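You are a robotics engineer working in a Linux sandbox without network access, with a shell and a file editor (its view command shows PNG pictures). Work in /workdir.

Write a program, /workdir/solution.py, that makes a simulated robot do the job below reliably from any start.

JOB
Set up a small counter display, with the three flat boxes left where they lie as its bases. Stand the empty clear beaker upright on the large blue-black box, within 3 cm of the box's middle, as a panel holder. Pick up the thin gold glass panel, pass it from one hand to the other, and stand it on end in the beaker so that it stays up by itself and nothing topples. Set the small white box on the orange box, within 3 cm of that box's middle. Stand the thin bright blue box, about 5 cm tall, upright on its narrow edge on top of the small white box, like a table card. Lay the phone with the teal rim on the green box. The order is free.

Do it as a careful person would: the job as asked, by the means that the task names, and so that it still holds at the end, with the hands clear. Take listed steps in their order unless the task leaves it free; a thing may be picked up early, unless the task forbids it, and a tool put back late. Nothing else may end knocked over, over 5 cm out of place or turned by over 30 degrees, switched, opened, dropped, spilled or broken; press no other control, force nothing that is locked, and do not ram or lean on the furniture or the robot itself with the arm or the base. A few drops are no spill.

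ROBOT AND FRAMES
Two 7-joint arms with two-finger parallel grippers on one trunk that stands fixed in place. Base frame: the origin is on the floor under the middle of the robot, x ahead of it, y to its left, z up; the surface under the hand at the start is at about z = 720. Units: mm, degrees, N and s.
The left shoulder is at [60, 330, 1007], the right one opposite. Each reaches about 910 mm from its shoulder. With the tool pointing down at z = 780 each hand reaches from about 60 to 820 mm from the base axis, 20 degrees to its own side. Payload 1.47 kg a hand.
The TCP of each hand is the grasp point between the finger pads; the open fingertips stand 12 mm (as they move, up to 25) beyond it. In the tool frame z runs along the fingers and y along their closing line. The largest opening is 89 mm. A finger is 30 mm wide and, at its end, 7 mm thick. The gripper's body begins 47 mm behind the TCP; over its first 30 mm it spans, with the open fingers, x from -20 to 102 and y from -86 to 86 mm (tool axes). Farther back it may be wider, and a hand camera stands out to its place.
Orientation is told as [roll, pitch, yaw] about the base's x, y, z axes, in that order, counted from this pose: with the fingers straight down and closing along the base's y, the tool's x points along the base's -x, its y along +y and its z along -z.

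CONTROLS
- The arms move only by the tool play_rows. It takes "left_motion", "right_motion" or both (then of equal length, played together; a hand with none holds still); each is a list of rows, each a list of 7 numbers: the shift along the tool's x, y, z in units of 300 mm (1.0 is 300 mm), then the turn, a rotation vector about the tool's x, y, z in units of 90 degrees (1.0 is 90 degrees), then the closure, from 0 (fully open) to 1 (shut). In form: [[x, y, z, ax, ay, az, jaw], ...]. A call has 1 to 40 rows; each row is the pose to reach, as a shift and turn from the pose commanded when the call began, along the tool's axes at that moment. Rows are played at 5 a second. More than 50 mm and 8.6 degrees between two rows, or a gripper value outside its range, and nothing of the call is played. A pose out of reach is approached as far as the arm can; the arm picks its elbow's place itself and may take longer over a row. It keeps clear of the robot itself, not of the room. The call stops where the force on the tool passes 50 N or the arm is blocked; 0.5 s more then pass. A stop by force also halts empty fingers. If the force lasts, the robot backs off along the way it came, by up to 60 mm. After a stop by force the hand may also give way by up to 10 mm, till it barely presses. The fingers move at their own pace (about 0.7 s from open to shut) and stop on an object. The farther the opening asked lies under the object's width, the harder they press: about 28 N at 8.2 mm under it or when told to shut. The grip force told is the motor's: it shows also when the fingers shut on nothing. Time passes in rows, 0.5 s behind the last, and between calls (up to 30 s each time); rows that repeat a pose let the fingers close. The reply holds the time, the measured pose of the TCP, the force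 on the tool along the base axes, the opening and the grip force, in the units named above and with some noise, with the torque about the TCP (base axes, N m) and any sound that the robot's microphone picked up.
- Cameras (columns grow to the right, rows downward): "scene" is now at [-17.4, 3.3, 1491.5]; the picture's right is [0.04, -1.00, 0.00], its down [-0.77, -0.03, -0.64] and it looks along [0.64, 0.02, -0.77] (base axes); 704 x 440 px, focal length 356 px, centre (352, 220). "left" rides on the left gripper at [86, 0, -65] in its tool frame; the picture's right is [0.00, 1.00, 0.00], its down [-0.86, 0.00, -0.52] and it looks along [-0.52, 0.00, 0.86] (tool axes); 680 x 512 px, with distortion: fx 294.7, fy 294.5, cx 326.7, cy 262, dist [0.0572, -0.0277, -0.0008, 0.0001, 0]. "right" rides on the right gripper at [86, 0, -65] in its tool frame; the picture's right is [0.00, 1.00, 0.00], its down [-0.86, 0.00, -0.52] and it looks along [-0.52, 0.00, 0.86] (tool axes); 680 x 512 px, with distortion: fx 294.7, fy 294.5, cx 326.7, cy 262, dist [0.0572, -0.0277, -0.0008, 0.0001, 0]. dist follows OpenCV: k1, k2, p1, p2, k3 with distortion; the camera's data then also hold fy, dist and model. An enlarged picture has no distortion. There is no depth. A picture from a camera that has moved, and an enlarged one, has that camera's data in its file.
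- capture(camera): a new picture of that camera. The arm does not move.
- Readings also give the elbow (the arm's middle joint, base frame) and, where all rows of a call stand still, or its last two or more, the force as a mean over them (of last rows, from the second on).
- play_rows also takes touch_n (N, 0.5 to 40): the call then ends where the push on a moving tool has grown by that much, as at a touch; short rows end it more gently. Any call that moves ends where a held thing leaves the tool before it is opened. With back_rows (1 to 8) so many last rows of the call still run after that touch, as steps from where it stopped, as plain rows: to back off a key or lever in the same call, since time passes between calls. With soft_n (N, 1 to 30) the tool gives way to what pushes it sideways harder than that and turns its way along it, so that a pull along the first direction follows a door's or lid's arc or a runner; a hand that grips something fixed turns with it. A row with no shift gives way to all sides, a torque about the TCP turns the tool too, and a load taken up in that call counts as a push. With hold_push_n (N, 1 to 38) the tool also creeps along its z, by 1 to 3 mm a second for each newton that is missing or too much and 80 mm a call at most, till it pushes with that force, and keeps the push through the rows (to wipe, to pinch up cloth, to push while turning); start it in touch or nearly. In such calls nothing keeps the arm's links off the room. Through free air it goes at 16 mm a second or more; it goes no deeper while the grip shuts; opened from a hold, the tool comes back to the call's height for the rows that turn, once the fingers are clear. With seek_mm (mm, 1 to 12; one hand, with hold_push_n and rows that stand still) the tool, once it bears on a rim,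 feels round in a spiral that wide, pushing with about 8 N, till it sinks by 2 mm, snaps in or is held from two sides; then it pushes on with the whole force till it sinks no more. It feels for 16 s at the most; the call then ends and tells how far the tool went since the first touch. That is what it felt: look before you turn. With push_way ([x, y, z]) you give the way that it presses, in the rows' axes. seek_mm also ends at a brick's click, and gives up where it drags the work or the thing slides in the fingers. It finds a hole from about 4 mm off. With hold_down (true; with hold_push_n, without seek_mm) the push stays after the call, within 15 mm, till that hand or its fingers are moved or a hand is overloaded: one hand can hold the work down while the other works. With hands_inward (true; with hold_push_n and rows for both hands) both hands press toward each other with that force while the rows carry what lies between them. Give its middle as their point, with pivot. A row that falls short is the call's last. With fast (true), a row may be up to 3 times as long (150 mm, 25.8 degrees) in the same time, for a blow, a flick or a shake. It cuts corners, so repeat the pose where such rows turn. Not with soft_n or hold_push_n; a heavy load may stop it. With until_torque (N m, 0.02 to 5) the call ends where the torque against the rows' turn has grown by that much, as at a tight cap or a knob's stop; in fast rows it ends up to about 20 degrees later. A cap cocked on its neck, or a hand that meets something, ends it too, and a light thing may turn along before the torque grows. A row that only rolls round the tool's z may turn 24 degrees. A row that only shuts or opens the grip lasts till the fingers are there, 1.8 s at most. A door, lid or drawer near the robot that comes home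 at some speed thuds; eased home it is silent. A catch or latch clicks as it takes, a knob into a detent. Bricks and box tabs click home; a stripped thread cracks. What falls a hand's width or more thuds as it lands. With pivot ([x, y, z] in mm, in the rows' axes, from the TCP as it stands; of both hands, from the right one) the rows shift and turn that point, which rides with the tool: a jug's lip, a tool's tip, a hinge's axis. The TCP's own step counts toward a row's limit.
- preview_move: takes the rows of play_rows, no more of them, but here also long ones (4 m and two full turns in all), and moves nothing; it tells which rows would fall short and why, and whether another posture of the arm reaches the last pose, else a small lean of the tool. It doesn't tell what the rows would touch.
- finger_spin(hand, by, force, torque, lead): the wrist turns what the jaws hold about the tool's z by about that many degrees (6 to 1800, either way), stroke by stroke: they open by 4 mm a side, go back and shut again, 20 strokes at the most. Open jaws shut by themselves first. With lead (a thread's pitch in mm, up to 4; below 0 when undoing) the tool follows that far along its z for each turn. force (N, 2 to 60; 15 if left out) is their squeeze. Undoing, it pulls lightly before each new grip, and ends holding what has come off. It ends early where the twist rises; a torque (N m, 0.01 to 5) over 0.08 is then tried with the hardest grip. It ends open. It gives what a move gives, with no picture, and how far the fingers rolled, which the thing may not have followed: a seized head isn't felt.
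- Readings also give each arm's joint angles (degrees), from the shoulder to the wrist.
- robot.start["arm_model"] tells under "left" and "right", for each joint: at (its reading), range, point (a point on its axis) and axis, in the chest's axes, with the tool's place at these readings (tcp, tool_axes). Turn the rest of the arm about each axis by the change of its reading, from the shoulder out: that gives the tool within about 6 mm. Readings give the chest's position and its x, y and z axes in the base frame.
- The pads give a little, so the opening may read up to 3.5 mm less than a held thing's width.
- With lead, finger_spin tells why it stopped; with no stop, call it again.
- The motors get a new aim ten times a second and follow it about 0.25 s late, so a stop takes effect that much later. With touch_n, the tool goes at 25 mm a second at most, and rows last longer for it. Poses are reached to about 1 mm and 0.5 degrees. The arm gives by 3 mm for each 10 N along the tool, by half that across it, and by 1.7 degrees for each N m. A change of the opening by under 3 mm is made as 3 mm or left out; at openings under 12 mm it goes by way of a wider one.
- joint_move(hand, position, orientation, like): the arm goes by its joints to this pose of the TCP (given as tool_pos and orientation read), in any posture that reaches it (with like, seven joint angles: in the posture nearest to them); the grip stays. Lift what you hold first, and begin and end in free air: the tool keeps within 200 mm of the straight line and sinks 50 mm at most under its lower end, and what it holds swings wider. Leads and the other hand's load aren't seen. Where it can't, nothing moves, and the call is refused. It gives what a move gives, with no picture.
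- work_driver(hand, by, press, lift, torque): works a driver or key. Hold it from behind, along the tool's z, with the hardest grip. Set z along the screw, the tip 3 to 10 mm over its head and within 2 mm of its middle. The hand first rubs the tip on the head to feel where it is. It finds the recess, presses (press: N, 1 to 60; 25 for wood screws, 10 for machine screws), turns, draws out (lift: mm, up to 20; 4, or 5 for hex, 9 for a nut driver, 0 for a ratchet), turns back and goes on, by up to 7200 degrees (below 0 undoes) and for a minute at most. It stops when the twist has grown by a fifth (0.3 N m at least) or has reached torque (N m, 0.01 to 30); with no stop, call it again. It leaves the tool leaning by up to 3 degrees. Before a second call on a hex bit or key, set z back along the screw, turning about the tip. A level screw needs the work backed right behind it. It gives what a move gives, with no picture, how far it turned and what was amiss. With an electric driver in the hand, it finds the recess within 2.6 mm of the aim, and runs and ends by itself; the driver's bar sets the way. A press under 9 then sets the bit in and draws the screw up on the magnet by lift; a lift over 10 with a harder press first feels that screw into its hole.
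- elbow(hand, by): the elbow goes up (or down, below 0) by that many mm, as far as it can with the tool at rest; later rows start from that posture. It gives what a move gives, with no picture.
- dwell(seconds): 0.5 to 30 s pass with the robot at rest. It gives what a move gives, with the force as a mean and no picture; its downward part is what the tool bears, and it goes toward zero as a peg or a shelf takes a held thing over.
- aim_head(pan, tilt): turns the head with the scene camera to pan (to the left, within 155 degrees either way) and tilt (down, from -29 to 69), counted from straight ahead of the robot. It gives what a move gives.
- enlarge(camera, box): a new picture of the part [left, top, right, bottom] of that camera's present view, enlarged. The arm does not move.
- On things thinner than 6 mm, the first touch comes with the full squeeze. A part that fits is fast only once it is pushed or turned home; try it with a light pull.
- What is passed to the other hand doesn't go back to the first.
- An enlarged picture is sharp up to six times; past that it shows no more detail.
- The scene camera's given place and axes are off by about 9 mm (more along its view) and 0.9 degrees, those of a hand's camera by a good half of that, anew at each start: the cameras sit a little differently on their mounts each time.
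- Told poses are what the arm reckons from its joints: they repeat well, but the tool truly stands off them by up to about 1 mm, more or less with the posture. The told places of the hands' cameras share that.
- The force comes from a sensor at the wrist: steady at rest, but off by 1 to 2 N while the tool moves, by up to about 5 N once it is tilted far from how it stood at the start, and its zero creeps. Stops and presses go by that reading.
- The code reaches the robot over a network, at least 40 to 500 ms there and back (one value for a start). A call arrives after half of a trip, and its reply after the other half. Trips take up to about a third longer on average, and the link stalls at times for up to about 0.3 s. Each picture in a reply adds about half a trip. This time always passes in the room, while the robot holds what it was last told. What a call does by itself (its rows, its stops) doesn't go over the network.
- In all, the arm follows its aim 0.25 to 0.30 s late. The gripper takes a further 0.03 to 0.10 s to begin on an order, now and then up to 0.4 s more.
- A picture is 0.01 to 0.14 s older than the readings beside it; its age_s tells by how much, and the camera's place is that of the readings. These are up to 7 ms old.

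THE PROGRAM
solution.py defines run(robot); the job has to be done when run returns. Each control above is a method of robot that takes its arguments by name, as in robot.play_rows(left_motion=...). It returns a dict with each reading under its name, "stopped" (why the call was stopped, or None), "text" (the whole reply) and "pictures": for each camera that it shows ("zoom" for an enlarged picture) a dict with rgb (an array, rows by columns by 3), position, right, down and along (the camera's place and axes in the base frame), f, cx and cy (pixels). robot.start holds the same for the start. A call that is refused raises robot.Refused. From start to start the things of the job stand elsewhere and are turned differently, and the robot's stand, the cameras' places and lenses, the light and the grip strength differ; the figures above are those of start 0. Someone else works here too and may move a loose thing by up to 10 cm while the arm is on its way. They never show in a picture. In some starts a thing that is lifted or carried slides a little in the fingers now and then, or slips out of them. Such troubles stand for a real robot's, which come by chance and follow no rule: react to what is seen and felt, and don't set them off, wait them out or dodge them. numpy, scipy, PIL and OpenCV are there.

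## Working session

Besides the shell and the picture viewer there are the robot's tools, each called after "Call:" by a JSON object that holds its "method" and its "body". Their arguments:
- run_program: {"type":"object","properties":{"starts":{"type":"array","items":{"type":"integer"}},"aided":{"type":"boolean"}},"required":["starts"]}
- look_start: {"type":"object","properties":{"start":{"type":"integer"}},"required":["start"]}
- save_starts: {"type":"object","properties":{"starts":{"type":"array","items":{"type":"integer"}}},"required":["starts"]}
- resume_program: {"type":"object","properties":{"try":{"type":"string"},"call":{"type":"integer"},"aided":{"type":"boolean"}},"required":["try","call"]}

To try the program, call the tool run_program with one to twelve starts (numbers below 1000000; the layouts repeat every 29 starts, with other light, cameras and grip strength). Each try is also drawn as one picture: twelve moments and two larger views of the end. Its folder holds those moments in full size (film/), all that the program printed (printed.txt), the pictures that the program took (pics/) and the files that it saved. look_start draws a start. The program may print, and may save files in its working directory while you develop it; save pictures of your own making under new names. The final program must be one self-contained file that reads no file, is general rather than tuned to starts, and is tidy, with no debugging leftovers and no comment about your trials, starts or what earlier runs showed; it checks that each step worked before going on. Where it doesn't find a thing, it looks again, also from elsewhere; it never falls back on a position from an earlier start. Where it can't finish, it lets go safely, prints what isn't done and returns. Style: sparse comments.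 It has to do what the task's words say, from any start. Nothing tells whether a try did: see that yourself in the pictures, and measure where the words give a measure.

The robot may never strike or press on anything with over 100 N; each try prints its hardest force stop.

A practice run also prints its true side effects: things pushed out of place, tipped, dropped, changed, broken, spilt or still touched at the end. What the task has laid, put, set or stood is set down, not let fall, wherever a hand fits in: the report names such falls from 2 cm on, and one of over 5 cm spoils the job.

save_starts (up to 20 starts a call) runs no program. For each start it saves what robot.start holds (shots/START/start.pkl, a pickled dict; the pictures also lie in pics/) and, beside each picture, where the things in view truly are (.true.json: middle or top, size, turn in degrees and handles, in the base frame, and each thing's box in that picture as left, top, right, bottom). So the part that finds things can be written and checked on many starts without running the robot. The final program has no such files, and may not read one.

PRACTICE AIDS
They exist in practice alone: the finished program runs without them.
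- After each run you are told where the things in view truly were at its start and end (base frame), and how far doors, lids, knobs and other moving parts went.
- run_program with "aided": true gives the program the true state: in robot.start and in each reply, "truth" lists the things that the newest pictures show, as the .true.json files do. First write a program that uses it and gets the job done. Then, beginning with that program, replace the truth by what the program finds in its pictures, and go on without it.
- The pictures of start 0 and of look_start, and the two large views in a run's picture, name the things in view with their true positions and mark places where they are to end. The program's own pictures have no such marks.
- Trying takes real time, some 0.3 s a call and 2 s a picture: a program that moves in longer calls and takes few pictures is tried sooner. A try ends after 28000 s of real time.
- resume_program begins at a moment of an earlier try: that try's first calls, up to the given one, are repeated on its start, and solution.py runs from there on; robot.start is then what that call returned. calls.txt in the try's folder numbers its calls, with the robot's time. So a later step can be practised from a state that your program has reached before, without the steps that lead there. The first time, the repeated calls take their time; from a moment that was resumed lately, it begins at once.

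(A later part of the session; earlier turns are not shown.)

```bash
cd /workdir; cat src/e_eyes.py
```

```text
# ---------------------------------------------------------------- finding things

LEVELS = TABLE + np.array([0, 8, 16, 28, 40, 55, 70, 90, 110, 135, 160, 190, 220, 260])
REACHABLE = np.hypot(MAP_X, MAP_Y) < 980
FLAT = np.eye(4)


def template(shape, yaw):
    """A filter that answers to this flat outline against its surroundings."""
    size = int(abs(shape).max() * 1.5 / CELL) + 5
    inside = np.zeros((2 * size + 1,) * 2, np.uint8)
    outline = (shape @ turn(z=yaw)[:2, :2].T / CELL + size)[:, ::-1]
    cv2.fillConvexPoly(inside, cv2.convexHull(np.round(outline * 16).astype(np.int32)), 1, shift=4)
    ring = cv2.dilate(inside, disc(4)) - cv2.dilate(inside, disc(1))
    return (inside / inside.sum() - ring / ring.sum()).astype(np.float32)


class Eyes:
    def __init__(self, robot, arms):
        self.robot, self.arms, self.things = robot, arms, {}
        self.mounts = {camera: np.zeros(6) for camera in ("scene", *arms)}
        self.free = np.zeros((len(LEVELS), *GRID), bool)
        self.clutter, self.scene = np.zeros(GRID), None

    def look(self, camera, box=None):
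        reply = self.robot.capture(camera=camera) if box is None else self.robot.enlarge(camera=camera, box=box)
        hands = [solid for arm in self.arms.values() for solid in arm.solids()]
        return View(next(iter(reply["pictures"].values())), self.mounts[camera], hands,
                    [thing.solid() for thing in self.things.values()])

    def close_up(self, point, span):
        """The scene camera's enlarged view of a stretch of that many mm around a point."""
        self.scene = self.scene or self.look("scene")
        (pixel,), (depth,) = self.scene.project(np.array([point], float))
        limit = np.array(self.scene.valid.shape[::-1])
        size = limit * np.clip(span * self.scene.K[0, 0] / depth / limit[0], 1 / 6, 1)
        corner = np.clip(pixel - size / 2, 0, limit - size)
        return self.look("scene", [int(v) for v in (*corner, *corner + size)])

    def overview(self):
        return [self.close_up((520, y, TABLE), 800) for y in (230, -230)]

    def unblocked(self, view, thing):
        """The pixels in which nothing known stands before the thing."""
        return view.clear([other.solid() for other in self.things.values()
                           if other.name not in (thing.name, "beaker") and other.centre[2] > thing.top])

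    def fit(self, things, views, radii, freedom=SLIDING, mounts=()):
        """Draws the things' outlines onto the views' edges. Returns the share of them that is seen there."""
        pairs = [(view, thing, self.unblocked(view, thing)) for view in views for thing in things if view.shows(thing.solid())]
        moved = np.zeros(len(things) * len(freedom))
        for radius in radii:
            sightings = [Sighting(view, thing, radius, clear) for view, thing, clear in pairs if view.shows(thing.solid())]
            adjust(sightings, things, freedom, moved, mounts, max(radius / 4, 0.6))
        visible = sum(s.visible.sum() for s in sightings)
        return sum(s.matched() for s in sightings) / max([visible, 1] + [0.4 * len(s.visible) for s in sightings])

    def guesses(self, name, views, rests=(FLAT,), floors=((TABLE, True),)):
        """Poses at which the views, laid over each other in a level plane, have the thing's colour and size."""
        found = []
        for rest, (floor, area) in product(rests, floors):
            model = Thing(name, rest)
            model.pose = shift(z=floor + model.height / 2) @ rest
            shape = apply(model.pose, model.visible_corners())
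            total, weight = np.zeros(GRID, np.float32), np.full(GRID, 0.3, np.float32)
            for view in views:
                clear = self.unblocked(view, model)
                total += view.on_plane(cv2.blur((view.look(name) - 0.5) * clear, (3, 3)), shape[:, 2].mean())
                weight += view.on_plane(clear, shape[:, 2].mean())
            yaws = [0] if name in ROUND and model.upright else range(0, 180, 12)
            scores = np.array([cv2.filter2D(total / weight, -1, template(shape[:, :2], yaw)) for yaw in yaws])
            best = scores.max(0) * (area & REACHABLE)
            for i, j in np.argwhere((best == cv2.dilate(best, np.ones((11, 11)))) & (best > 0.12)):
                pose = shift(MAP_X[i, j], MAP_Y[i, j]) @ turn(z=yaws[scores[:, i, j].argmax()]) @ model.pose
                found.append((best[i, j], pose))
        return sorted(found, key=lambda guess: -guess[0])[:8 * len(rests)]

    def find(self, name, views, rests=(FLAT,), floors=((TABLE, True),), freedom=SLIDING):
        """Looks for the thing, also where it was last known. Notes its pose and tells whether it was found."""
        known = self.things.get(name)
        guesses = self.guesses(name, views, rests, floors)
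        if name == "white box":
            guesses += [(likeness, about(pose[:3, 3], turn(z=90)) @ pose) for likeness, pose in guesses[:4]]
        ranked = []
        for likeness, pose in guesses + ([(0.9, known.pose)] if known else []):
            thing = Thing(name, pose)
            unmoved = known is not None and pose is known.pose
            share = self.fit([thing], views, (8, 5, 3) if unmoved else (14, 6, 3), freedom)
            if share > (0.5 if unmoved else 0.68) - 0.1 * (name == "beaker"):
                ranked.append((share + likeness / 3, thing))
        if ranked:
            best = max(ranked, key=lambda pair: pair[0])[1]
            self.things.setdefault(name, best).pose = best.pose
        return bool(ranked)

    def track(self, thing, views):
        """Looks for the thing, resting as it did, within the distance that someone may have moved it."""
        near = np.hypot(MAP_X - thing.centre[0], MAP_Y - thing.centre[1]) < 130
        return self.find(thing.name, views, [shift(*-thing.centre) @ thing.pose], [(thing.foot, near)])

    def seek(self, name, views):
        """Looks for a thing that may have fallen anywhere and onto any side."""
        held = [arm.load for arm in self.arms.values()]
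        floors = [(TABLE, True)] + [(t.top, footprint(t, 8)) for t in self.things.values()
                                    if t.name not in (name, "beaker", "panel", "blue box") and t not in held]
        rests = [FLAT, turn(x=90), turn(y=90)][:{"white box": 3, "blue box": 3, "beaker": 2}.get(name, 1)]
        return self.find(name, views, rests, floors)

    def refit(self, arm, views):
        """Measures how the load lies in the hand, where it may slide and swing between the pads."""
        axes, lever = arm.pose[:3, :3].T, arm.load.centre - arm.pose[:3, 3]
        freedom = np.vstack([np.c_[axes, 0 * axes], np.c_[np.radians(np.cross(axes, lever)), axes]])
        if self.fit([arm.load], views, (14, 7, 3, 3), freedom * np.c_[[4, 0.5, 4, 2, 4, 2]]) > 0.55:
            arm.in_hand = inverse(arm.pose) @ arm.load.pose
        arm.load.pose = arm.pose @ arm.in_hand

    def take_stock(self, views):
        """Finds all things and, from them, the cameras' true places. Returns the names of those not found."""
        def calibrate(radii):
            boxes = [thing for name, thing in self.things.items() if name.endswith("box")]
            self.fit(boxes, views, radii, mounts=list(self.mounts.values()))

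        self.things.clear()
        for name in (*BASES, "blue box"):
            for _, pose in self.guesses(name, views)[:1]:
                self.things[name] = Thing(name, pose)
        calibrate((22, 10, 4))
        self.things.clear()
        if self.find("panel", views, floors=[(z, True) for z in TABLE + np.arange(0, 130, 20)], freedom=LEVEL):
            (x, y, _), height = self.things["panel"].centre, max(self.things["panel"].foot - TABLE, 0)
            self.things["stand"] = Thing("stand", shift(x, y, TABLE + height / 2), (*SIZES["stand"][:2], height))
        for name in (*BASES, "blue box", "white box", "phone", "beaker"):
            self.find(name, views)
        calibrate((4, 3))
        return [name for name in (*BASES, *GOALS) if name not in self.things]

    def carve(self, views):
        """Maps the clutter: wherever wood or a known thing's top is seen, the space before it is free."""
        things = self.things.values()
        for view in views:
            clear = view.clear()
            wood = (cv2.medianBlur(view.look("wood"), 5) > 0.5) & ~view.cover([thing.solid() for thing in things], 2)
            for free, z in zip(self.free, LEVELS):
                seen = wood | view.cover([thing.solid() for thing in things if thing.top < z], 2)
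                free |= view.on_plane(seen * clear, z) > 0.9
        for thing in things:
            self.free[0] |= footprint(thing, 8) & (thing.foot < TABLE + 5)
        self.bare = cv2.morphologyEx(self.free[0].astype(np.uint8), cv2.MORPH_CLOSE, disc(2))
        table = np.zeros(GRID, np.uint8)
        cv2.fillConvexPoly(table, cv2.convexHull(cv2.findNonZero(cv2.erode(self.bare, disc(3)))), 1)
        heights = np.where(self.free.any(0), LEVELS[self.free.argmax(0)], LEVELS[-1]) * ~self.free[0] * table
        self.clutter = cv2.morphologyEx(heights.astype(np.float32), cv2.MORPH_OPEN, np.ones((3, 3)))
```

```bash
cd /workdir; cat src_aided/e_aided.py; cat src_aided/d_truth.py
```

```text
# ---------------------------------------------------------------- the job

class Job:
    def __init__(self, robot):
        self.robot, self.readings = robot, dict(robot.start)
        self.arms = {side: Arm(robot, self.readings, side) for side in ("left", "right")}
        self.eyes = Eyes(robot, self.readings, self.arms)
        self.things = self.eyes.things

    def say(self, *words):
        print(f"[{self.readings['t']:.0f}]", *words)

    def state(self, arm, tag):
        span, roll, bend = arm.posture(arm.pose)
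        self.say(tag, arm.side, arm.read("tool_pos"), arm.read("orientation"), "gap", arm.gap, "grip", arm.read("gripper_force"),
                 "F", arm.read("contact_force"), "M", arm.read("moment"), f"span {span:.0f} roll {roll:.0f}/{arm.read('joint angles')[6]} sw {arm.swivel():.0f}",
                 (self.readings["stopped"] or "")[:60], self.readings.get("sound", ""))

    def space(self, *without):
        held = [arm.load.name for arm in self.arms.values() if arm.load]
        return Space([t for t in self.things.values() if t.name not in (*without, *held)], self.eyes.clutter)

    def travel(self, arm, goal, opening=None):
        space = self.space()
        if opening is not None:
            arm.opening = opening
        gap = max(arm.gap, arm.opening)
        points = finger_points(gap)
        if arm.load:
            points = np.vstack([points, apply(arm.in_hand, arm.load.hull())])
        def shape(poses):
            return np.concatenate([arm.outline(poses, gap), apply(poses, points)], 1)
        ends = np.array([arm.pose, goal])
        wanted = [min(28, h.clearance(shape(ends)).min() - 1) for h in (space.known, space.clutter)]
        for height in np.arange(min(ends[:, 2, 3]), 1200, 30):
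            path = arm.route(goal, height)
            swept = shape(np.array(path))
            if (swept[..., 2].min() > min(TABLE + 35, shape(ends)[..., 2].min() - 1) and
                    all(h.clearance(swept).min() >= w for h, w in zip((space.known, space.clutter), wanted))):
                break
        arm.move(path, 0.8 if arm.load else 1.0)
        arm.raise_elbow()

    def park(self, arm):
        goal = shift(380, arm.sign * 440, 1040) @ turn(z=arm.sign * 90) @ DOWN
        if apart(arm.pose, goal)[0] > 20:
            self.travel(arm, goal, OPEN)

    def other(self, arm):
        return self.arms["right" if arm.side == "left" else "left"]

    def survey(self):
        self.readings.update(self.robot.aim_head(pan=0, tilt=50))
        for arm in self.arms.values():
            self.park(self.other(arm))
            s = arm.sign
            for position, yaw, lean in (((420, 130, 1010), 0, 0), ((560, 40, 980), 90, 12), ((640, 200, 980), 180, 20),
                                        ((520, 330, 1000), 270, 0))[::-1 if s < 0 else 1]:
                goal = shift(position[0], s * position[1], position[2]) @ turn(y=-lean) @ turn(z=s * yaw) @ DOWN
                self.travel(arm, goal)
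                self.eyes.look(arm.side, "survey")
                self.state(arm, "survey")
            self.park(arm)
        self.eyes.look("scene", "survey")
        self.eyes.look("scene", "survey", [150, 80, 554, 332])

    def spots_on(self, thing, base, period=90):
        heading = np.degrees(np.arctan2(base.pose[1, 0], base.pose[0, 0]))
        poses, costs = [], []
        for yaw in range(0, 360, 15):
            poses.append(shift(*base.centre[:2], base.top + thing.size[2] / 2) @ turn(z=heading + yaw))
            costs.append(0 if thing.name in ROUND else min(yaw % period, -yaw % period) / 15)
        below = [t.name for t in self.things.values() if t.top < base.top + 1 and t.offset_from(base) < 40]
        return Spots(thing, poses, costs, self.space(thing.name, *below), base.top)

    def spots_between(self, thing):
        poses, costs = [], []
        for x, y, yaw in product(range(500, 700, 25), range(-200, 0, 25), range(0, 360, 30)):
            poses.append(shift(x, y, TABLE + thing.size[2] / 2) @ turn(z=yaw))
            costs.append(norm(np.subtract((x, y), self.beaker_home)) / 30)
        return Spots(thing, poses, costs, self.space(thing.name), TABLE)

    def choose(self, thing, candidates, rate, arms=None):
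        space, best = self.space(thing.name), (np.inf, None, None)
        for arm in arms or self.arms.values():
            for cost, grasp in rank_grasps(arm, candidates, space, TABLE):
                if cost < best[0]:
                    cost += rate(arm, grasp)
                    if cost < best[0]:
                        best = cost, arm, grasp
        return best

    def pick(self, thing, plan):
        for _ in range(4):
            cost, arm, grasp = plan()
            if arm is None:
                raise Trouble(f"no way to take the {thing.name}")
            self.say("pick", thing.name, arm.side, f"cost {cost:.1f} own {grasp.cost:.1f}")
            seen = thing.pose.copy()
            self.park(self.other(arm))
            self.travel(arm, shift(z=HOVER) @ grasp.pose, grasp.opening)
            self.eyes.look(arm.side, "hover " + thing.name)
            if apart(seen, thing.pose)[0] < 5:
                break
        goal = grasp.pose
        arm.move([shift(z=GRIP_DEPTH[thing.name] + 6) @ goal])
        if arm.feel(goal, 5):
            self.state(arm, "touched early")
            raise Trouble("touched early")
        if grasp.on_floor:
            advance = (tip_length(grasp.width) - tip_length(arm.gap)) * abs(goal[2, 2])
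            touched = arm.feel(shift(z=-advance - 5) @ goal, 1.5, 3)
            self.state(arm, f"floor {touched} expected {goal[2, 3] - advance - 1:.1f}")
            goal = shift(z=arm.pose[2, 3] + advance + 1 - goal[2, 3]) @ goal
            arm.move([goal])
        self.eyes.look(arm.side, "around " + thing.name)
        arm.set_opening(grasp.width - 9, 4)
        self.state(arm, "gripped")
        if not arm.holds():
            raise Trouble("missed")
        arm.load, arm.in_hand = thing, grasp.in_hand
        arm.move([shift(z=50) @ arm.pose], 0.4)
        self.state(arm, "lifted")
        self.eyes.look(arm.side, "lifted " + thing.name)
        return arm, grasp

    def place(self, arm, width, spots):
        thing = arm.load
        for _ in range(3):
            cost, pose = spots().best(arm, arm.in_hand, width)
            goal = pose @ inverse(arm.in_hand)
            if apart(arm.pose, shift(z=40) @ goal)[0] < 3:
                break
            self.travel(arm, shift(z=40) @ goal)
            self.eyes.look(arm.side, "over " + thing.name)
            self.state(arm, "over")
        self.eyes.look("scene", "over " + thing.name)
        touched = arm.feel(shift(z=4) @ goal, 4) or arm.feel(shift(z=-8) @ goal, 1.2, 3)
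        self.state(arm, f"down {touched} expected {goal[2, 3]:.1f}")
        if thing.name == "beaker":
            start, gaps = arm.pose, [arm.gap]
            way = -arm.sign * np.sign(arm.posture(start)[1]) * -1
            axis = shift(*(start @ arm.in_hand)[:3, 3])
            for k in (1, 2, 3):
                arm.set_opening(OPEN)
                arm.call([axis @ turn(z=-way * k * 90 / 14) @ inverse(axis) @ start])
                arm.set_opening(69, 2)
                gaps.append(arm.gap)
            phase = np.degrees(np.arctan2(gaps[1] - gaps[3], gaps[0] - gaps[2])) / 14
            self.widest = np.degrees(np.arctan2(start[1, 1], start[0, 1])) - way * phase
            self.say("gauge", gaps, "widest", self.widest % (360 / 14))
        arm.set_opening(width + 20, 3)
        thing.pose, arm.load = pose, None
        arm.move([shift(z=HOVER) @ arm.pose], 0.6)
        self.eyes.look(arm.side, "left " + thing.name)

    def put(self, name, base):
        thing = self.things[name]
        slides = [(s, (s / 14) ** 2) for s in ((0, -12, 12, -24, 24, -36, 36) if name == "phone" else (0,))]
        for _ in range(2):
            spots = [lambda: self.spots_on(thing, self.things[base], 180 if name == "phone" else 90)]

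            def plan():
                candidates = [g for g in grasps(thing, TABLE, slides) if name != "blue box" or g.width < 20]
                s = spots[0]()
                return self.choose(thing, candidates, lambda arm, g: s.best(arm, g.in_hand, g.width)[0])

            direct = plan()[0] < 12 or name != "phone"
            if not direct:
                spots[0] = lambda: self.spots_between(thing)
            arm, grasp = self.pick(thing, plan)
            self.place(arm, grasp.width, spots[0])
            if direct:
                return

    def insertion(self, arm, in_hand, end):
        beaker = self.things["beaker"]
        poses = np.array([shift(*beaker.centre[:2], beaker.foot + BEAKER_FLOOR + 74.5) @ turn(z=yaw) @ turn(x=90 * end)
                          for yaw in self.widest + np.arange(14) * 360 / 14])
        tools = poses @ inverse(in_hand)
        cost = reach_cost(arm, tools, 140) + self.space("beaker", "panel").hand_cost(arm, tools, OPEN, TABLE)
        return cost.min(), poses[np.argmin(cost)]

    def handover(self, giver, in_hand):
        taker, panel, space = self.other(giver), self.things["panel"], self.space("panel")
        end = -np.sign(inverse(in_hand)[1, 3] + inverse(in_hand)[1, 2] * 5)
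        places = np.array([shift(x, y, z) @ turn(z=yaw) @ turn(y=roll) @ turn(x=rise) @ turn(z=90 - 90 * end)
                           for x, y, z, yaw, rise, roll in product((420, 480, 540), range(-150, 151, 75), (880, 930, 980, 1030),
                                                                   np.array([-20, 0, 20]) + (180 if giver.side == "left" else 0),
                                                                   (0, 15, 30, 45), (0,))])
        gives = places @ inverse(in_hand)
        give_cost = giver.strain(gives) + (places[:, 2, 3] - 880) / 100 + (1 + gives[:, 2, 2]) * 4
        best = np.inf, None, None
        for flip, lean in product((0, 180), (0, -15, 15)):
            hold = frame((0, end * 63, 0), (0, -end, 0), (0, 0, 1)) @ turn(z=flip) @ turn(y=lean) @ shift(z=15 - tip_length(71))
            takes = places @ hold
            cost = give_cost + taker.strain(takes) + taker.strain(takes @ shift(z=-60)) + (1 + takes[:, 2, 2]) * 4
            cost += (lean / 15) ** 2 + self.insertion(taker, inverse(hold), end)[0]
            rows = [k for k in np.argsort(cost)[:200] if np.isfinite(cost[k])]
            if rows:
                cost = cost[rows] + space.hand_cost(giver, gives[rows], OPEN, TABLE) + space.hand_cost(taker, takes[rows], OPEN, TABLE)
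                cost += space.hand_cost(taker, takes[rows] @ shift(z=-60), OPEN, TABLE) + space.cost(apply(places[rows], panel.hull()))
                if cost.min() < best[0]:
                    best = cost.min(), places[rows[np.argmin(cost)]], hold
        return (*best, end)

    def stand_panel(self):
        panel, beaker = self.things["panel"], self.things["beaker"]

        def plan():
            candidates = grasps(panel, TABLE, [(s, c) for s, c in ((-42, 0), (42, 0), (-50, 0.5), (50, 0.5))])
            candidates = [g for g in candidates if (g.pose @ [0, 0, 5, 1])[1] < panel.centre[1]]
            return self.choose(panel, candidates, lambda arm, g: 0, [self.arms["right"]])

        giver, grasp = self.pick(panel, plan)
        taker = self.other(giver)
        cost, place, hold, end = self.handover(giver, giver.in_hand)
        self.say("handover", cost, np.round(place[:3], 2).tolist())
        self.travel(giver, place @ inverse(giver.in_hand))
        self.state(giver, "offering")
        self.eyes.look(giver.side, "offer")
        place = giver.pose @ giver.in_hand
        self.travel(taker, place @ hold @ shift(z=-60), OPEN)
        self.eyes.look(taker.side, "offered")
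        taker.move([place @ hold @ shift(z=-35)])
        touched = taker.feel(place @ hold, 5)
        self.state(taker, f"around {touched}")
        self.eyes.look(taker.side, "around offered")
        taker.set_opening(71 - 9, 4)
        self.state(taker, "taken")
        self.state(giver, "taken")
        giver.set_opening(OPEN, 2)
        taker.load, taker.in_hand, giver.load = panel, inverse(taker.pose) @ place, None
        giver.move([giver.pose @ shift(z=-70)])
        self.eyes.look(taker.side, "taken")
        self.park(giver)
        for _ in range(2):
            pose = self.insertion(taker, taker.in_hand, end)[1]
            goal = pose @ inverse(taker.in_hand)
            self.travel(taker, shift(z=135) @ goal)
            self.eyes.look(taker.side, "over beaker")
        self.eyes.look("scene", "over beaker")
        self.state(taker, "over beaker")
        for z, step in ((100, 3), (30, 4), (-8, 1.2)):
            touched = taker.feel(shift(z=z) @ goal, step, 3)
            self.state(taker, f"in {touched} left {taker.pose[2, 3] - goal[2, 3]:.1f}")
            self.eyes.look(taker.side, "inserting")
            if touched:
                break
        taker.set_opening(OPEN, 3)
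        panel.pose, taker.load = pose, None
        taker.move([shift(z=60) @ taker.pose], 0.6)
        self.eyes.look(taker.side, "left panel")
        panel.pose = pose
        self.things["beaker"].size[2] = 115 + 2 * 65

    def run(self):
        self.survey()
        self.widest = 0
        self.beaker_home = self.things["beaker"].centre[:2].copy()
        steps = [lambda: self.put("beaker", "dark box"), lambda: self.put("phone", "green box"),
                 lambda: self.put("white box", "orange box"), lambda: self.put("blue box", "white box"), self.stand_panel]
        retries = 3
        while steps:
            step = steps.pop(0)
            try:
                step()
            except Trouble as trouble:
                if retries and "no way" not in str(trouble):
                    steps.insert(0, step)
                    retries -= 1
                self.say("TROUBLE", trouble)
                print(self.readings["text"].split("head pan")[1])
                for arm in self.arms.values():
                    self.eyes.look(arm.side, "trouble")
                    self.state(arm, "trouble")
                    if arm.load and arm.holds():
                        return
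                    arm.load = None
                    if arm.pose[2, 3] < 1000:
                        arm.set_opening(OPEN)
                        arm.load = None
                        arm.follow([shift(z=60) @ arm.pose])
                for arm in self.arms.values():
                    self.park(arm)
                self.eyes.look("scene", "trouble", [150, 80, 554, 332])
        for arm in self.arms.values():
            self.park(arm)
        self.eyes.look("scene", "end")
        self.eyes.look("scene", "end", [150, 80, 554, 332])
        for arm in self.arms.values():
            self.eyes.look(arm.side, "end")


def run(robot):
    job = Job(robot)
    try:
        job.run()
    finally:
        job.eyes.save()
# ---------------------------------------------------------------- seeing (true state, for practice)
import pickle
DBG = open('dbg.txt', 'w')
def print(*a):
    DBG.write(' '.join(map(str, a)) + '\n'); DBG.flush()
TRUE = {"screen box": "dark box", "back cover box": "orange box", "battery box": "green box", "wipes box": "white box",
        "blue flux box": "blue box", "teal phone": "phone", "gold glass back": "panel", "clear water beaker": "beaker"}


class Eyes:
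    def __init__(self, robot, readings, arms):
        self.robot, self.readings, self.arms = robot, readings, arms
        self.things, self.log, self.last = {}, [], {}
        self.clutter = np.zeros(GRID)
        self.take(robot.start.get("truth", []), "start")
        c = self.things["panel"].centre
        self.things["pot"] = Thing("pot", shift(c[0], c[1], TABLE + 47.5))
        self.clutter[cells(np.array([c[0] + 110, 0]))[0]:, cells(np.array([0, c[1] + 440]))[1]:] = 880

    def take(self, truth, tag):
        for t in truth:
            key = (t.get("centre"), t.get("yaw"), t.get("tilt"))
            if self.last.get(t["name"], key) != key:
                print("   truth", tag, t["name"], key, t.get("foot_top_z"))
            self.last[t["name"]] = key
            if t["name"] in TRUE:
                name = TRUE[t["name"]]
                if any(a.load is not None and a.load.name == name for a in self.arms.values()):
                    continue
                pose = shift(*t["centre"]) @ turn(z=t["yaw"] - (90 if name == "panel" else 0))
                pose[2, 3] = np.mean(t["foot_top_z"])
                if name in self.things:
                    self.things[name].pose = pose
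                else:
                    self.things[name] = Thing(name, pose)

    def look(self, camera, tag, box=None):
        reply = self.robot.capture(camera=camera) if box is None else self.robot.enlarge(camera=camera, box=box)
        picture = dict(list(reply["pictures"].values())[0])
        picture["rgb"] = cv2.imencode(".png", picture["rgb"])[1]
        self.log.append(dict(camera=camera, tag=tag, picture=picture, truth=reply.get("truth"), box=box,
                             readings={k: v for k, v in self.readings.items() if k not in ("pictures", "text", "truth")},
                             loads={s: (a.load.name, a.in_hand) for s, a in self.arms.items() if a.load}))
        self.take(reply.get("truth", []), tag)

    def save(self):
        pickle.dump(self.log, open("log.pkl", "wb"))
```

```bash
cd /workdir; cat vh.py t3.py t4.py; echo ------; cat fake.py order.py; echo -----; cat show.py; ls runs; ls src_aided; cat src_aided/x_ins.py src_aided/x_g.py; cat build.sh
```

```text
import pickle,glob,time,sys
for f in ('a_geom','b_arm','c_plan','d_view','e_eyes'): exec(open(f'src/{f}.py').read())
TRUE = {"screen box": "dark box", "back cover box": "orange box", "battery box": "green box", "wipes box": "white box",
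        "blue flux box": "blue box", "teal phone": "phone", "gold glass back": "panel", "clear water beaker": "beaker"}
RUNS=['runs/008_start0']+sorted(glob.glob('runs/012*'))
def true_things(truth,d=None):
    d={} if d is None else d
    for t in truth:
        if t['name'] in TRUE:
            name=TRUE[t['name']]; p=shift(*t['centre'])@turn(z=t['yaw']-(90 if name=='panel' else 0)); p[2,3]=np.mean(t['foot_top_z'])
            if abs(t['foot_top_z'][0]-720)<1.5: p[2,3]=720+SIZES[name][2]/2
            d[name]=Thing(name,p)
    return d
def tool_pose(R,s):
    T = shift(*R[s+"_tool_pos"]); T[:3, :3] = Rotation.from_euler("xyz", R[s+"_orientation"], degrees=True).as_matrix(); return T@DOWN
class FakeRobot:
    def capture(s,**k):
        p=dict(s.e['picture']); p['rgb']=cv2.imdecode(p['rgb'],1); return {'pictures':{'a':p}}
def new_eyes(log):
    R=dict(log[0]['readings']); arms={s:Arm(None,R,s) for s in ('left','right')}; E=Eyes(FakeRobot(),arms); E.R=R; return E
def make_view(E,e):
    E.R.update(e['readings']); E.robot.e=e; v=E.look(e['camera']); v.entry=e; return v
def err(t,T0):
    a=apart(t.pose,T0[t.name].pose)[1]; return (t.centre-T0[t.name].centre).round(1).tolist(), round(float(min(a,180-a)),1)
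def draw(view,sightings,scale=1):
    im=np.clip(view.rgb,0,255).astype(np.uint8)[...,::-1].copy(); m=view.clear()<.5; im[m]//=2; im[m,0]+=60
    im=cv2.resize(im,None,fx=scale,fy=scale,interpolation=cv2.INTER_CUBIC)
    for s in sightings:
        if s.view is not view: continue
        px=view.project(apply(s.thing.pose,s.points))[0]
        for p,q,w in zip(px,s.targets,s.weights):
            cv2.circle(im,tuple(np.round((p+.5)*scale-.5).astype(int)),0 if scale<2 else 1,(255,0,255),-1)
            if w>.3: cv2.circle(im,tuple(np.round((q+.5)*scale-.5).astype(int)),0 if scale<2 else 1,(0,0,255),-1)
    return im
exec(open('vh.py').read())
cv2.setNumThreads(1)
cal={}
for r in RUNS:
    log=pickle.load(open(r+'/log.pkl','rb')); E=new_eyes(log)
    es=[e for e in log if e['tag']=='survey']; t0=time.time(); views=[make_view(E,e) for e in es]
    T0={}
    for e in es: true_things(e['truth'],T0)
    print(r,E.take_stock(views),f"{time.time()-t0:.1f}s"); E.carve(views)
    print('  ',*[f"{n[:5]} {err(t,T0)}" for n,t in E.things.items() if n in T0],f"{time.time()-t0:.1f}s")
    cal[r]=E.mounts
pickle.dump(cal,open('cal.pkl','wb'))
exec(open('vh.py').read())
from mosaic import mosaic
cv2.setNumThreads(1)
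cal=pickle.load(open('cal.pkl','rb')); ims=[]
rng=np.random.default_rng(0)
want=sys.argv[1]; name=sys.argv[2]
for r in RUNS:
    log=pickle.load(open(r+'/log.pkl','rb')); E=Eyes(None,{'left':0,'right':0}); E.mounts=cal[r]; T0={}
    for e in log:
        true_things(e['truth'],T0)
        if e['tag']!=want or e['camera']=='scene' and len(sys.argv)<4 or (len(sys.argv)>3 and e['camera']!='scene'): continue
        v=make_view(e,E.mounts); E.things={n:Thing(n,t.pose.copy()) for n,t in T0.items()}
        fr=SLIDING; held=False
        for s,(ln,ih) in e['loads'].items():
            tool=tool_pose(e['readings'],s); E.things[ln].pose=tool@ih
            if ln==name: fr=np.array([[*tool[:3,0],0,0,0],[*tool[:3,2],0,0,0],[0,0,0,*tool[:3,1]]]); held=True
        t=E.things[name]; ref=t.pose.copy(); out=[]
        for k in range(3):
            d=rng.uniform(-1,1,3)*[7,7,6*(held or name!='beaker')]*(k>0); w=d@fr
            t.pose=shift(*ref[:3,3]+w[:3])@turn(*w[3:])@shift(*-ref[:3,3])@ref
            sh=E.fit([t],[v],(14,6,3),fr); D=inverse(ref)@t.pose
            out.append(f"{sh:.2f} {(D[:3,3] if held else t.centre-ref[:3,3]).round(1).tolist()} {apart(ref,t.pose)[1]:.1f}")
        if v.shows(t.solid()): ims.append(draw(v,[Sighting(v,t,3,E.blocked(v,t))]))
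        if not held:
            E.find(name,[v],floors=[(ref[2,3]-t.height/2,1)]); out.append(str([(round(float(s),2),round(float(x.offset_from(T0[name])))) for a,s,x in E.ranked[:4]]))
        print(r[-7:],e['camera'][0],*out,sep=' | ')
mosaic(ims[-6:],3,'v/m.png',.75)
------
import pickle,json,glob,sys,time
import numpy as np
import solution as S
from scipy.spatial.transform import Rotation
class Fake:
    def __init__(s,n):
        s.start=pickle.load(open(f'shots/{n}/start.pkl','rb')); d={}
        for f in glob.glob(f'shots/{n}/pics/*.true.json'):
            for t in json.load(open(f))['things']: d[t['name']]=t
        s.start['truth']=list(d.values()); s.st=dict(s.start); s.arms={h:S.Arm(None,s.st,h) for h in ('left','right')}
    def aim_head(s,**k): return {}
    elbow=aim_head
    def capture(s,**k): return {'pictures':{'a':{'rgb':np.zeros((4,4,3),np.uint8)}}}
    enlarge=capture
    def play_rows(s,left_motion=None,right_motion=None,**k):
        h='left' if left_motion else 'right'; rows=left_motion or right_motion; a=s.arms[h]; T0=a.pose; prev=T0
        assert len(rows)<=40
        for r in rows:
            T=T0@S.shift(*np.array(r[:3])*300)@S.turn(*np.array(r[3:6])*90); d,an=S.apart(prev,T); assert d<=50 and an<=8.6,(d,an); prev=T
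            sp,roll,bend=a.posture(T)
            if sp>640 or abs(roll)>172 or bend<12: print('  !! limit',h,np.round(T[:3,3]),sp,roll,bend)
        s.st[h+'_tool_pos']=T[:3,3].round(1).tolist(); s.st[h+'_orientation']=Rotation.from_matrix((T@S.DOWN)[:3,:3]).as_euler('xyz',degrees=True).round(1).tolist()
        s.st[h+'_joint angles']=[0]*6+[round(float(roll))]; s.st[h+'_finger_gap']=round(min(88.7,(1-r[6])*88.7+7),1); s.st[h+'_gripper_force']=20
        s.st['t']+=len(rows)*.2+.6
        return dict(s.st)
for n in map(int,sys.argv[1:]):
    t=time.time(); print('== start',n); S.run(Fake(n)); print('cpu',time.time()-t)
import sys,numpy as np
import importlib.util
src=open('fake.py').read().split('for n in map')[0]
exec(src)
for n in map(int,sys.argv[1:]):
    job=S.Job(Fake(n)); T=job.things
    out=[f"{n:2d} phone {T['phone'].centre[:2].round()} yaw {np.degrees(np.arctan2(T['phone'].pose[1,0],T['phone'].pose[0,0])):4.0f} pot {T['pot'].centre[:2]}"]
    job.beaker_home=T['beaker'].centre[:2].copy()
    T['beaker'].pose=S.shift(*T['dark box'].centre[:2],755+57.5)
    slides=[(s,(s/14)**2) for s in (0,-12,12,-24,24,-36,36,-46,46)]
    for case in (0,1):
        if case: T['panel'].pose=S.shift(*T['dark box'].centre[:2],857)@S.turn(x=90)
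        ph=T['phone']; c=S.grasps(ph,720,slides); sp=job.spots_on(ph,T['green box'],180)
        a=job.choose(ph,c,lambda arm,g:0); b=job.choose(ph,c,lambda arm,g:sp.best(arm,g.in_hand,g.width)[0])
        out.append(f"| pick {a[0]:5.1f} {a[1].side[0] if a[1] else '-'} direct {b[0]:5.1f} {b[1].side[0] if b[1] else '-'}")
    print(*out,flush=True)
-----
import pickle,sys,cv2
from mosaic import mosaic
log=pickle.load(open(sys.argv[1]+'/log.pkl','rb'))
if len(sys.argv)==2: print([(k,e['camera'][0],e['tag']) for k,e in enumerate(log)])
else:
    ims=[]
    for k in sys.argv[2:]:
        e=log[int(k)]; im=cv2.imdecode(e['picture']['rgb'],1)[...,::-1].copy(); cv2.putText(im,f"{k} {e['camera']} {e['tag']}",(5,18),0,.6,(255,0,255),2); ims.append(im)
    mosaic(ims,3 if len(ims)>4 else 2,'v/m.png',0.72 if len(ims)>4 else 1)
003_start0
004_start0
005_start0
006_start0
007_start0
008_start0
009_start0
010_start0
011_start0
012_start17
012_start3
012_start38
012_start6
012_start7
012_start8
a_geom.py
b_arm.py
c_plan.py
d_truth.py
e_aided.py
v_core.py
w_eyes.py
x_g.py
x_ins.py
def run(robot):
    rd=dict(robot.start); rd["arm_model"]={"left":{"point":[[60,330,0]]}}
    a=Arm(robot,rd,"left"); a.opening=62
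    def st(tag):
        tr=[(t['centre'],t['yaw'],t['tilt']) for t in robot.capture(camera='left')['truth'] if 'beaker' in t['name']] if tag[0]=='!' else ''
        print(tag,f"left {a.pose[2,3]-899.7:.1f}",a.read('orientation')[2],a.read('contact_force'),a.read('moment')[2],tr)
    a.move([a.pose@turn(z=-YAW)]); P=a.pose
    a.move([shift(z=-45)@P]); st('a')
    for k in range(6):
        t=a.feel(shift(z=-20)@a.pose@turn(z=-20*RATE),3,3); st(f'!{t}')
    a.set_opening(OPEN,3); a.move([shift(z=60)@a.pose])
def run(robot):
    rd=dict(robot.start); rd["arm_model"]={"left":{"point":[[60,330,0]]}}
    a=Arm(robot,rd,"left"); a.opening=69
    P=a.pose
    a.set_opening(OPEN)
    print('swivel',a.swivel(),a.read('elbow'),a.read('joint angles'),rd['t'])
    rd.update(robot.elbow(hand='left',by=200)); print('swivel',a.swivel(),a.read('elbow'),a.read('joint angles'),rd['t'],apart(P,a.pose),rd['stopped'])
    for k in range(10):
        a.opening=OPEN; a.call([a.pose,a.pose,blend(a.pose,P@turn(z=-3.2*k),1)]); a.set_opening(69,3); g=a.gap
        rd.update(robot.dwell(seconds=0.5)); g2=a.gap
        tr=[(t['centre'],t['yaw']) for t in robot.capture(camera='left')['truth'] if 'beaker' in t['name']] if k%3==0 else ''
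        print(a.read('orientation')[2],g,g2,a.gap,a.read('gripper_force'),tr)
    a.set_opening(OPEN,3); a.move([shift(z=60)@a.pose])cat: build.sh: No such file or directory
```

View /workdir/start0/pics/000_scene.png

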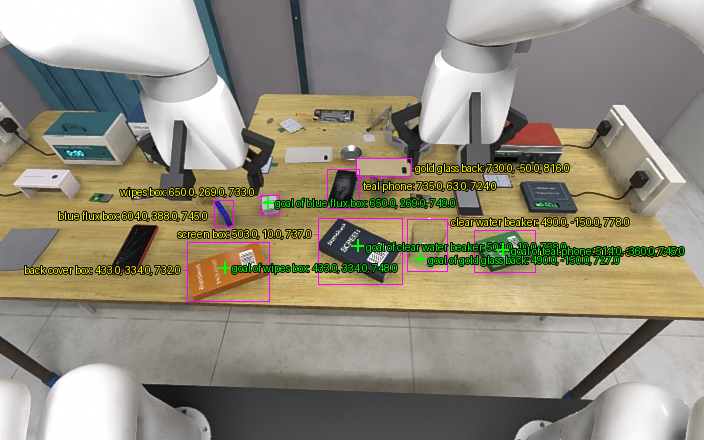

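```bash
cd /workdir; ls runs/012_start3; cat runs/012_start3/printed.txt | head -40; cat runs/012_start3/dbg.txt | cut -c1-230 | grep -v survey
```

```text
calls.txt
dbg.txt
film
film.png
log.pkl
pics
printed.txt
solution.py
[54] pick beaker left cost 0.0 own 0.0
[68] gripped left [389.8, -200.3, 811.8] [0.0, -0.4, -105.1] gap 78.8 grip 24.9 F [-0.3, 0.0, 0.8] M [0.01, -0.04, 0.01] span 550 roll 133/147.0 sw 23  
[70] lifted left [389.6, -199.7, 861.7] [0.1, -0.4, -105.1] gap 78.8 grip 25.5 F [0.1, -0.2, -1.1] M [0.03, 0.01, 0.0] span 556 roll 133/145.4 sw 22  
   truth lifted beaker clear water beaker ([390.0, -199.0, 827.0], 90.0, 0) [770.0, 885.0]
   truth over beaker clear water beaker ([315.0, 62.0, 852.0], -15.0, 1) [794.0, 910.0]
[75] over left [314.1, 62.7, 886.8] [-0.1, 0.0, 150.3] gap 78.8 grip 24.7 F [-0.1, -0.1, -0.5] M [0.01, -0.03, 0.01] span 319 roll 17/4.6 sw -13  
[81] down True expected 846.1 left [315.1, 62.6, 846.0] [-0.1, 0.0, 149.9] gap 78.8 grip 25.3 F [0.0, -0.1, -0.4] M [0.01, -0.02, 0.0] span 306 roll 16/7.5 sw -8 stopped in row 7 (left hand): the force on the tool changed  
[93] gauge [78.8, 78.0, 77.6, 78.8] widest 10.877861966141403
   truth left beaker clear water beaker ([315.0, 61.0, 813.0], -15.0, 0) [755.0, 870.0]
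[97] pick phone left cost 6.4 own 1.6
[107] floor True expected 736.5 left [684.5, 145.5, 736.4] [0.1, 20.1, 88.0] gap 88.8 grip 0.6 F [-0.6, 0.0, 0.6] M [0.01, -0.08, 0.0] span 561 roll -100/-85.1 sw 23 stopped in row 8 (left hand): the force on the tool changed  
[111] gripped left [684.1, 146.2, 743.2] [0.2, 19.8, 88.0] gap 70.9 grip 26.4 F [-0.2, -0.2, 0.1] M [0.18, 0.01, 0.0] span 561 roll -99/-84.8 sw 22  
[113] lifted left [683.8, 146.5, 792.8] [0.3, 19.7, 88.0] gap 70.9 grip 25.6 F [-0.4, -0.5, -2.1] M [0.05, -0.07, 0.01] span 560 roll -97/-83.6 sw 21  
   truth lifted phone teal phone ([684.0, 137.0, 774.0], 178.0, 0) [770.0, 778.0]
[115] TROUBLE the left arm stopped: stopped in row 5 (left hand): the held thing left the tool; the commanded pose is now the measured one
, tilt: [-0.1, 50.1]
stopped in row 5 (left hand): the held thing left the tool; the commanded pose is now the measured one
   truth trouble teal phone ([690.0, 136.0, 724.0], 170.0, 0) [720.0, 728.0]
[115] trouble left [672.1, 125.1, 882.7] [-1.2, 19.8, 86.3] gap 62.0 grip 0.0 F [-0.5, 0.8, 0.2] M [-0.04, -0.1, 0.02] span 558 roll -93/-81.2 sw 19 stopped in row 5 (left hand): the held thing left the tool;  
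[119] trouble right [380.4, -439.7, 1041.0] [-0.4, 0.1, -90.0] gap 88.8 grip 0.0 F [-0.2, 0.4, 0.3] M [-0.05, -0.04, 0.0] span 386 roll -109/-107.4 sw 2  
[122] pick phone left cost 6.4 own 1.6
[136] floor True expected 736.5 left [688.4, 126.4, 736.6] [0.0, 20.0, -99.9] gap 88.8 grip 0.1 F [0.1, 0.0, 0.9] M [-0.05, 0.03, 0.03] span 603 roll 116/123.3 sw 20 stopped in row 7 (left hand): the force on the tool changed  
[140] gripped left [687.9, 125.3, 743.4] [0.1, 20.0, -99.8] gap 71.2 grip 26.4 F [0.1, 0.3, 0.4] M [-0.16, 0.05, 0.03] span 602 roll 116/123.3 sw 20  
[142] lifted left [688.0, 125.1, 793.3] [0.1, 19.9, -99.9] gap 71.2 grip 25.6 F [0.1, 0.3, -1.6] M [-0.07, 0.03, 0.03] span 602 roll 114/121.2 sw 19  
   truth lifted phone teal phone ([690.0, 136.0, 774.0], 170.0, 0) [770.0, 778.0]
   truth over phone teal phone ([435.0, -375.0, 784.0], 26.0, 3) [776.0, 792.0]
[152] over left [430.6, -364.1, 805.1] [0.2, 19.7, 115.9] gap 70.9 grip 26.3 F [-0.7, -0.5, -1.8] M [0.09, -0.11, 0.05] span 632 roll -3/2.9 sw 16  
[157] down True expected 765.2 left [431.0, -365.0, 766.1] [-0.2, 20.1, 116.2] gap 70.9 grip 26.8 F [-0.2, 0.5, 0.8] M [-0.01, -0.02, 0.01] span 632 roll -2/3.9 sw 15 stopped in row 6 (left hand): the force on the tool changed  
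   truth left phone teal phone ([436.0, -376.0, 746.0], 26.0, 0) [742.0, 750.0]
[161] pick white box left cost 0.5 own 0.2
[173] gripped left [575.7, 234.3, 749.3] [0.0, -9.9, 143.1] gap 44.9 grip 25.7 F [0.2, 0.1, 0.3] M [-0.03, 0.02, 0.02] span 488 roll -21/-19.2 sw 2  
[174] lifted left [575.9, 234.3, 799.5] [0.0, -9.9, 143.1] gap 44.9 grip 25.8 F [0.1, -0.1, -0.4] M [0.0, 0.01, 0.01] span 490 roll -22/-20.1 sw 2  
   truth lifted white box wipes box ([573.0, 235.0, 783.0], 143.0, 0) [770.0, 796.0]
   truth over white box wipes box ([394.0, 284.0, 798.0], 145.0, 0) [785.0, 811.0]
[177] over left [395.7, 283.0, 814.8] [0.2, -10.0, 145.0] gap 44.9 grip 25.9 F [0.0, 0.1, -0.4] M [-0.02, 0.01, 0.02] span 310 roll -21/-20.7 sw -0  
[183] down True expected 774.1 left [397.1, 282.8, 774.0] [-0.2, -10.2, 145.0] gap 44.9 grip 25.7 F [0.0, -0.2, 0.2] M [0.03, -0.01, 0.01] span 305 roll -19/-18.6 sw 0 stopped in row 7 (left hand): the force on the tool changed  
   truth left white box wipes box ([395.0, 284.0, 758.0], 145.0, 0) [745.0, 771.0]
[187] pick blue box left cost 0.7 own 0.0
[197] gripped left [622.3, 334.1, 763.3] [0.1, 0.1, -166.1] gap 14.8 grip 21.9 F [0.0, 0.1, 0.1] M [0.0, -0.01, 0.02] span 486 roll 13/12.0 sw -1  
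[199] lifted left [622.5, 333.9, 813.5] [0.1, -0.2, -166.1] gap 14.8 grip 21.6 F [0.2, -0.3, -0.8] M [0.03, 0.03, 0.02] span 490 roll 13/12.3 sw -1  
   truth lifted blue box blue flux box ([623.0, 334.0, 795.0], 104.0, 0) [770.0, 820.0]
   truth over blue box blue flux box ([396.0, 283.0, 824.0], 145.0, 0) [798.0, 849.0]
[202] over left [394.9, 282.8, 853.2] [-0.2, 0.5, -124.8] gap 14.8 grip 21.7 F [-0.2, 0.0, -0.7] M [0.01, -0.02, 0.02] span 278 roll 64/64.7 sw 1  
   truth over blue box blue flux box ([396.0, 283.0, 823.0], 145.0, 0) [798.0, 849.0]
[205] down True expected 814.0 left [395.4, 283.1, 825.8] [0.2, 0.1, -124.8] gap 14.8 grip 21.7 F [-0.2, 0.2, 0.3] M [0.02, 0.01, 0.02] span 270 roll 63/63.7 sw 1 stopped in row 9 (left hand): the force on the tool changed  
   truth left blue box wipes box ([396.0, 284.0, 758.0], 145.0, 0) [745.0, 771.0]
   truth left blue box blue flux box ([396.0, 283.0, 796.0], 145.0, 0) [771.0, 821.0]
[209] pick panel right cost 0.5 own 0.5
[228] gripped right [629.7, -150.6, 819.9] [-0.4, 0.0, 90.0] gap 70.9 grip 26.0 F [-0.2, 0.0, 0.0] M [-0.01, -0.03, 0.0] span 523 roll 108/114.6 sw 10  
[230] lifted right [629.9, -149.5, 869.8] [-0.4, 0.0, 90.0] gap 70.9 grip 26.6 F [-0.2, 0.0, -0.5] M [-0.01, -0.04, 0.0] span 532 roll 108/113.5 sw 9  
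   truth lifted panel gold glass back ([631.0, -99.0, 866.0], 90.0, 0) [864.0, 867.0]
   truth lifted panel cotton bud pot ([630.0, -100.0, 768.0], 90.0, 0) [720.0, 815.0]
[230] handover 2.34314575050762 [[1.0, 0.0, 0.0, 480.0], [0.0, 0.71, -0.71, -75.0], [0.0, 0.71, 0.71, 880.0]]
[235] offering right [480.1, -112.9, 846.8] [0.0, -44.8, 89.8] gap 70.9 grip 26.8 F [0.2, 0.1, -0.8] M [0.04, 0.02, 0.02] span 346 roll 50/54.1 sw 8  
   truth offer gold glass back ([481.0, -73.0, 880.0], 90.0, 45) [827.0, 933.0]
   truth offered gold glass back ([481.0, -74.0, 880.0], 90.0, 45) [826.0, 933.0]
[243] around False left [480.5, -28.1, 927.0] [-0.5, 45.5, 89.4] gap 88.8 grip 0.0 F [-0.7, -0.5, -0.2] M [0.07, -0.11, 0.04] span 392 roll -110/-112.0 sw -8  
   truth around offered gold glass back ([481.0, -73.0, 880.0], 90.0, 45) [826.0, 933.0]
[246] taken left [480.7, -28.2, 926.9] [-0.4, 45.5, 89.5] gap 70.9 grip 26.4 F [0.3, 0.4, 0.4] M [0.06, -0.17, -0.02] span 392 roll -110/-111.9 sw -8  
[246] taken right [480.3, -113.3, 846.7] [0.1, -44.9, 89.8] gap 70.9 grip 26.4 F [-0.2, -1.3, -1.1] M [0.04, 0.08, 0.14] span 347 roll 50/54.1 sw 8  
   truth taken gold glass back ([480.0, -74.0, 879.0], 90.0, 45) [826.0, 933.0]
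   truth over beaker gold glass back ([319.0, 63.0, 967.0], -157.0, 93) [893.0, 1042.0]
[263] over beaker left [314.7, 61.5, 1034.6] [0.0, 0.2, 23.8] gap 70.9 grip 26.3 F [-0.1, 0.0, -0.6] M [0.0, -0.02, 0.01] span 403 roll -110/-101.5 sw 11  
[267] in True left 103.7 left [313.8, 60.2, 1003.2] [-0.4, 0.4, 23.3] gap 70.9 grip 26.7 F [-0.2, -0.1, -0.2] M [0.03, -0.02, 0.01] span 381 roll -110/-101.5 sw 12 stopped in row 12 (left hand): the force on the tool changed 
   truth inserting clear water beaker ([317.0, 60.0, 812.0], -15.0, 0) [755.0, 870.0]
   truth inserting gold glass back ([318.0, 61.0, 935.0], -165.0, 93) [861.0, 1010.0]
   truth left panel clear water beaker ([317.0, 60.0, 813.0], -15.0, 0) [755.0, 870.0]
   truth left panel gold glass back ([317.0, 61.0, 856.0], 88.0, 90) [781.0, 930.0]
```

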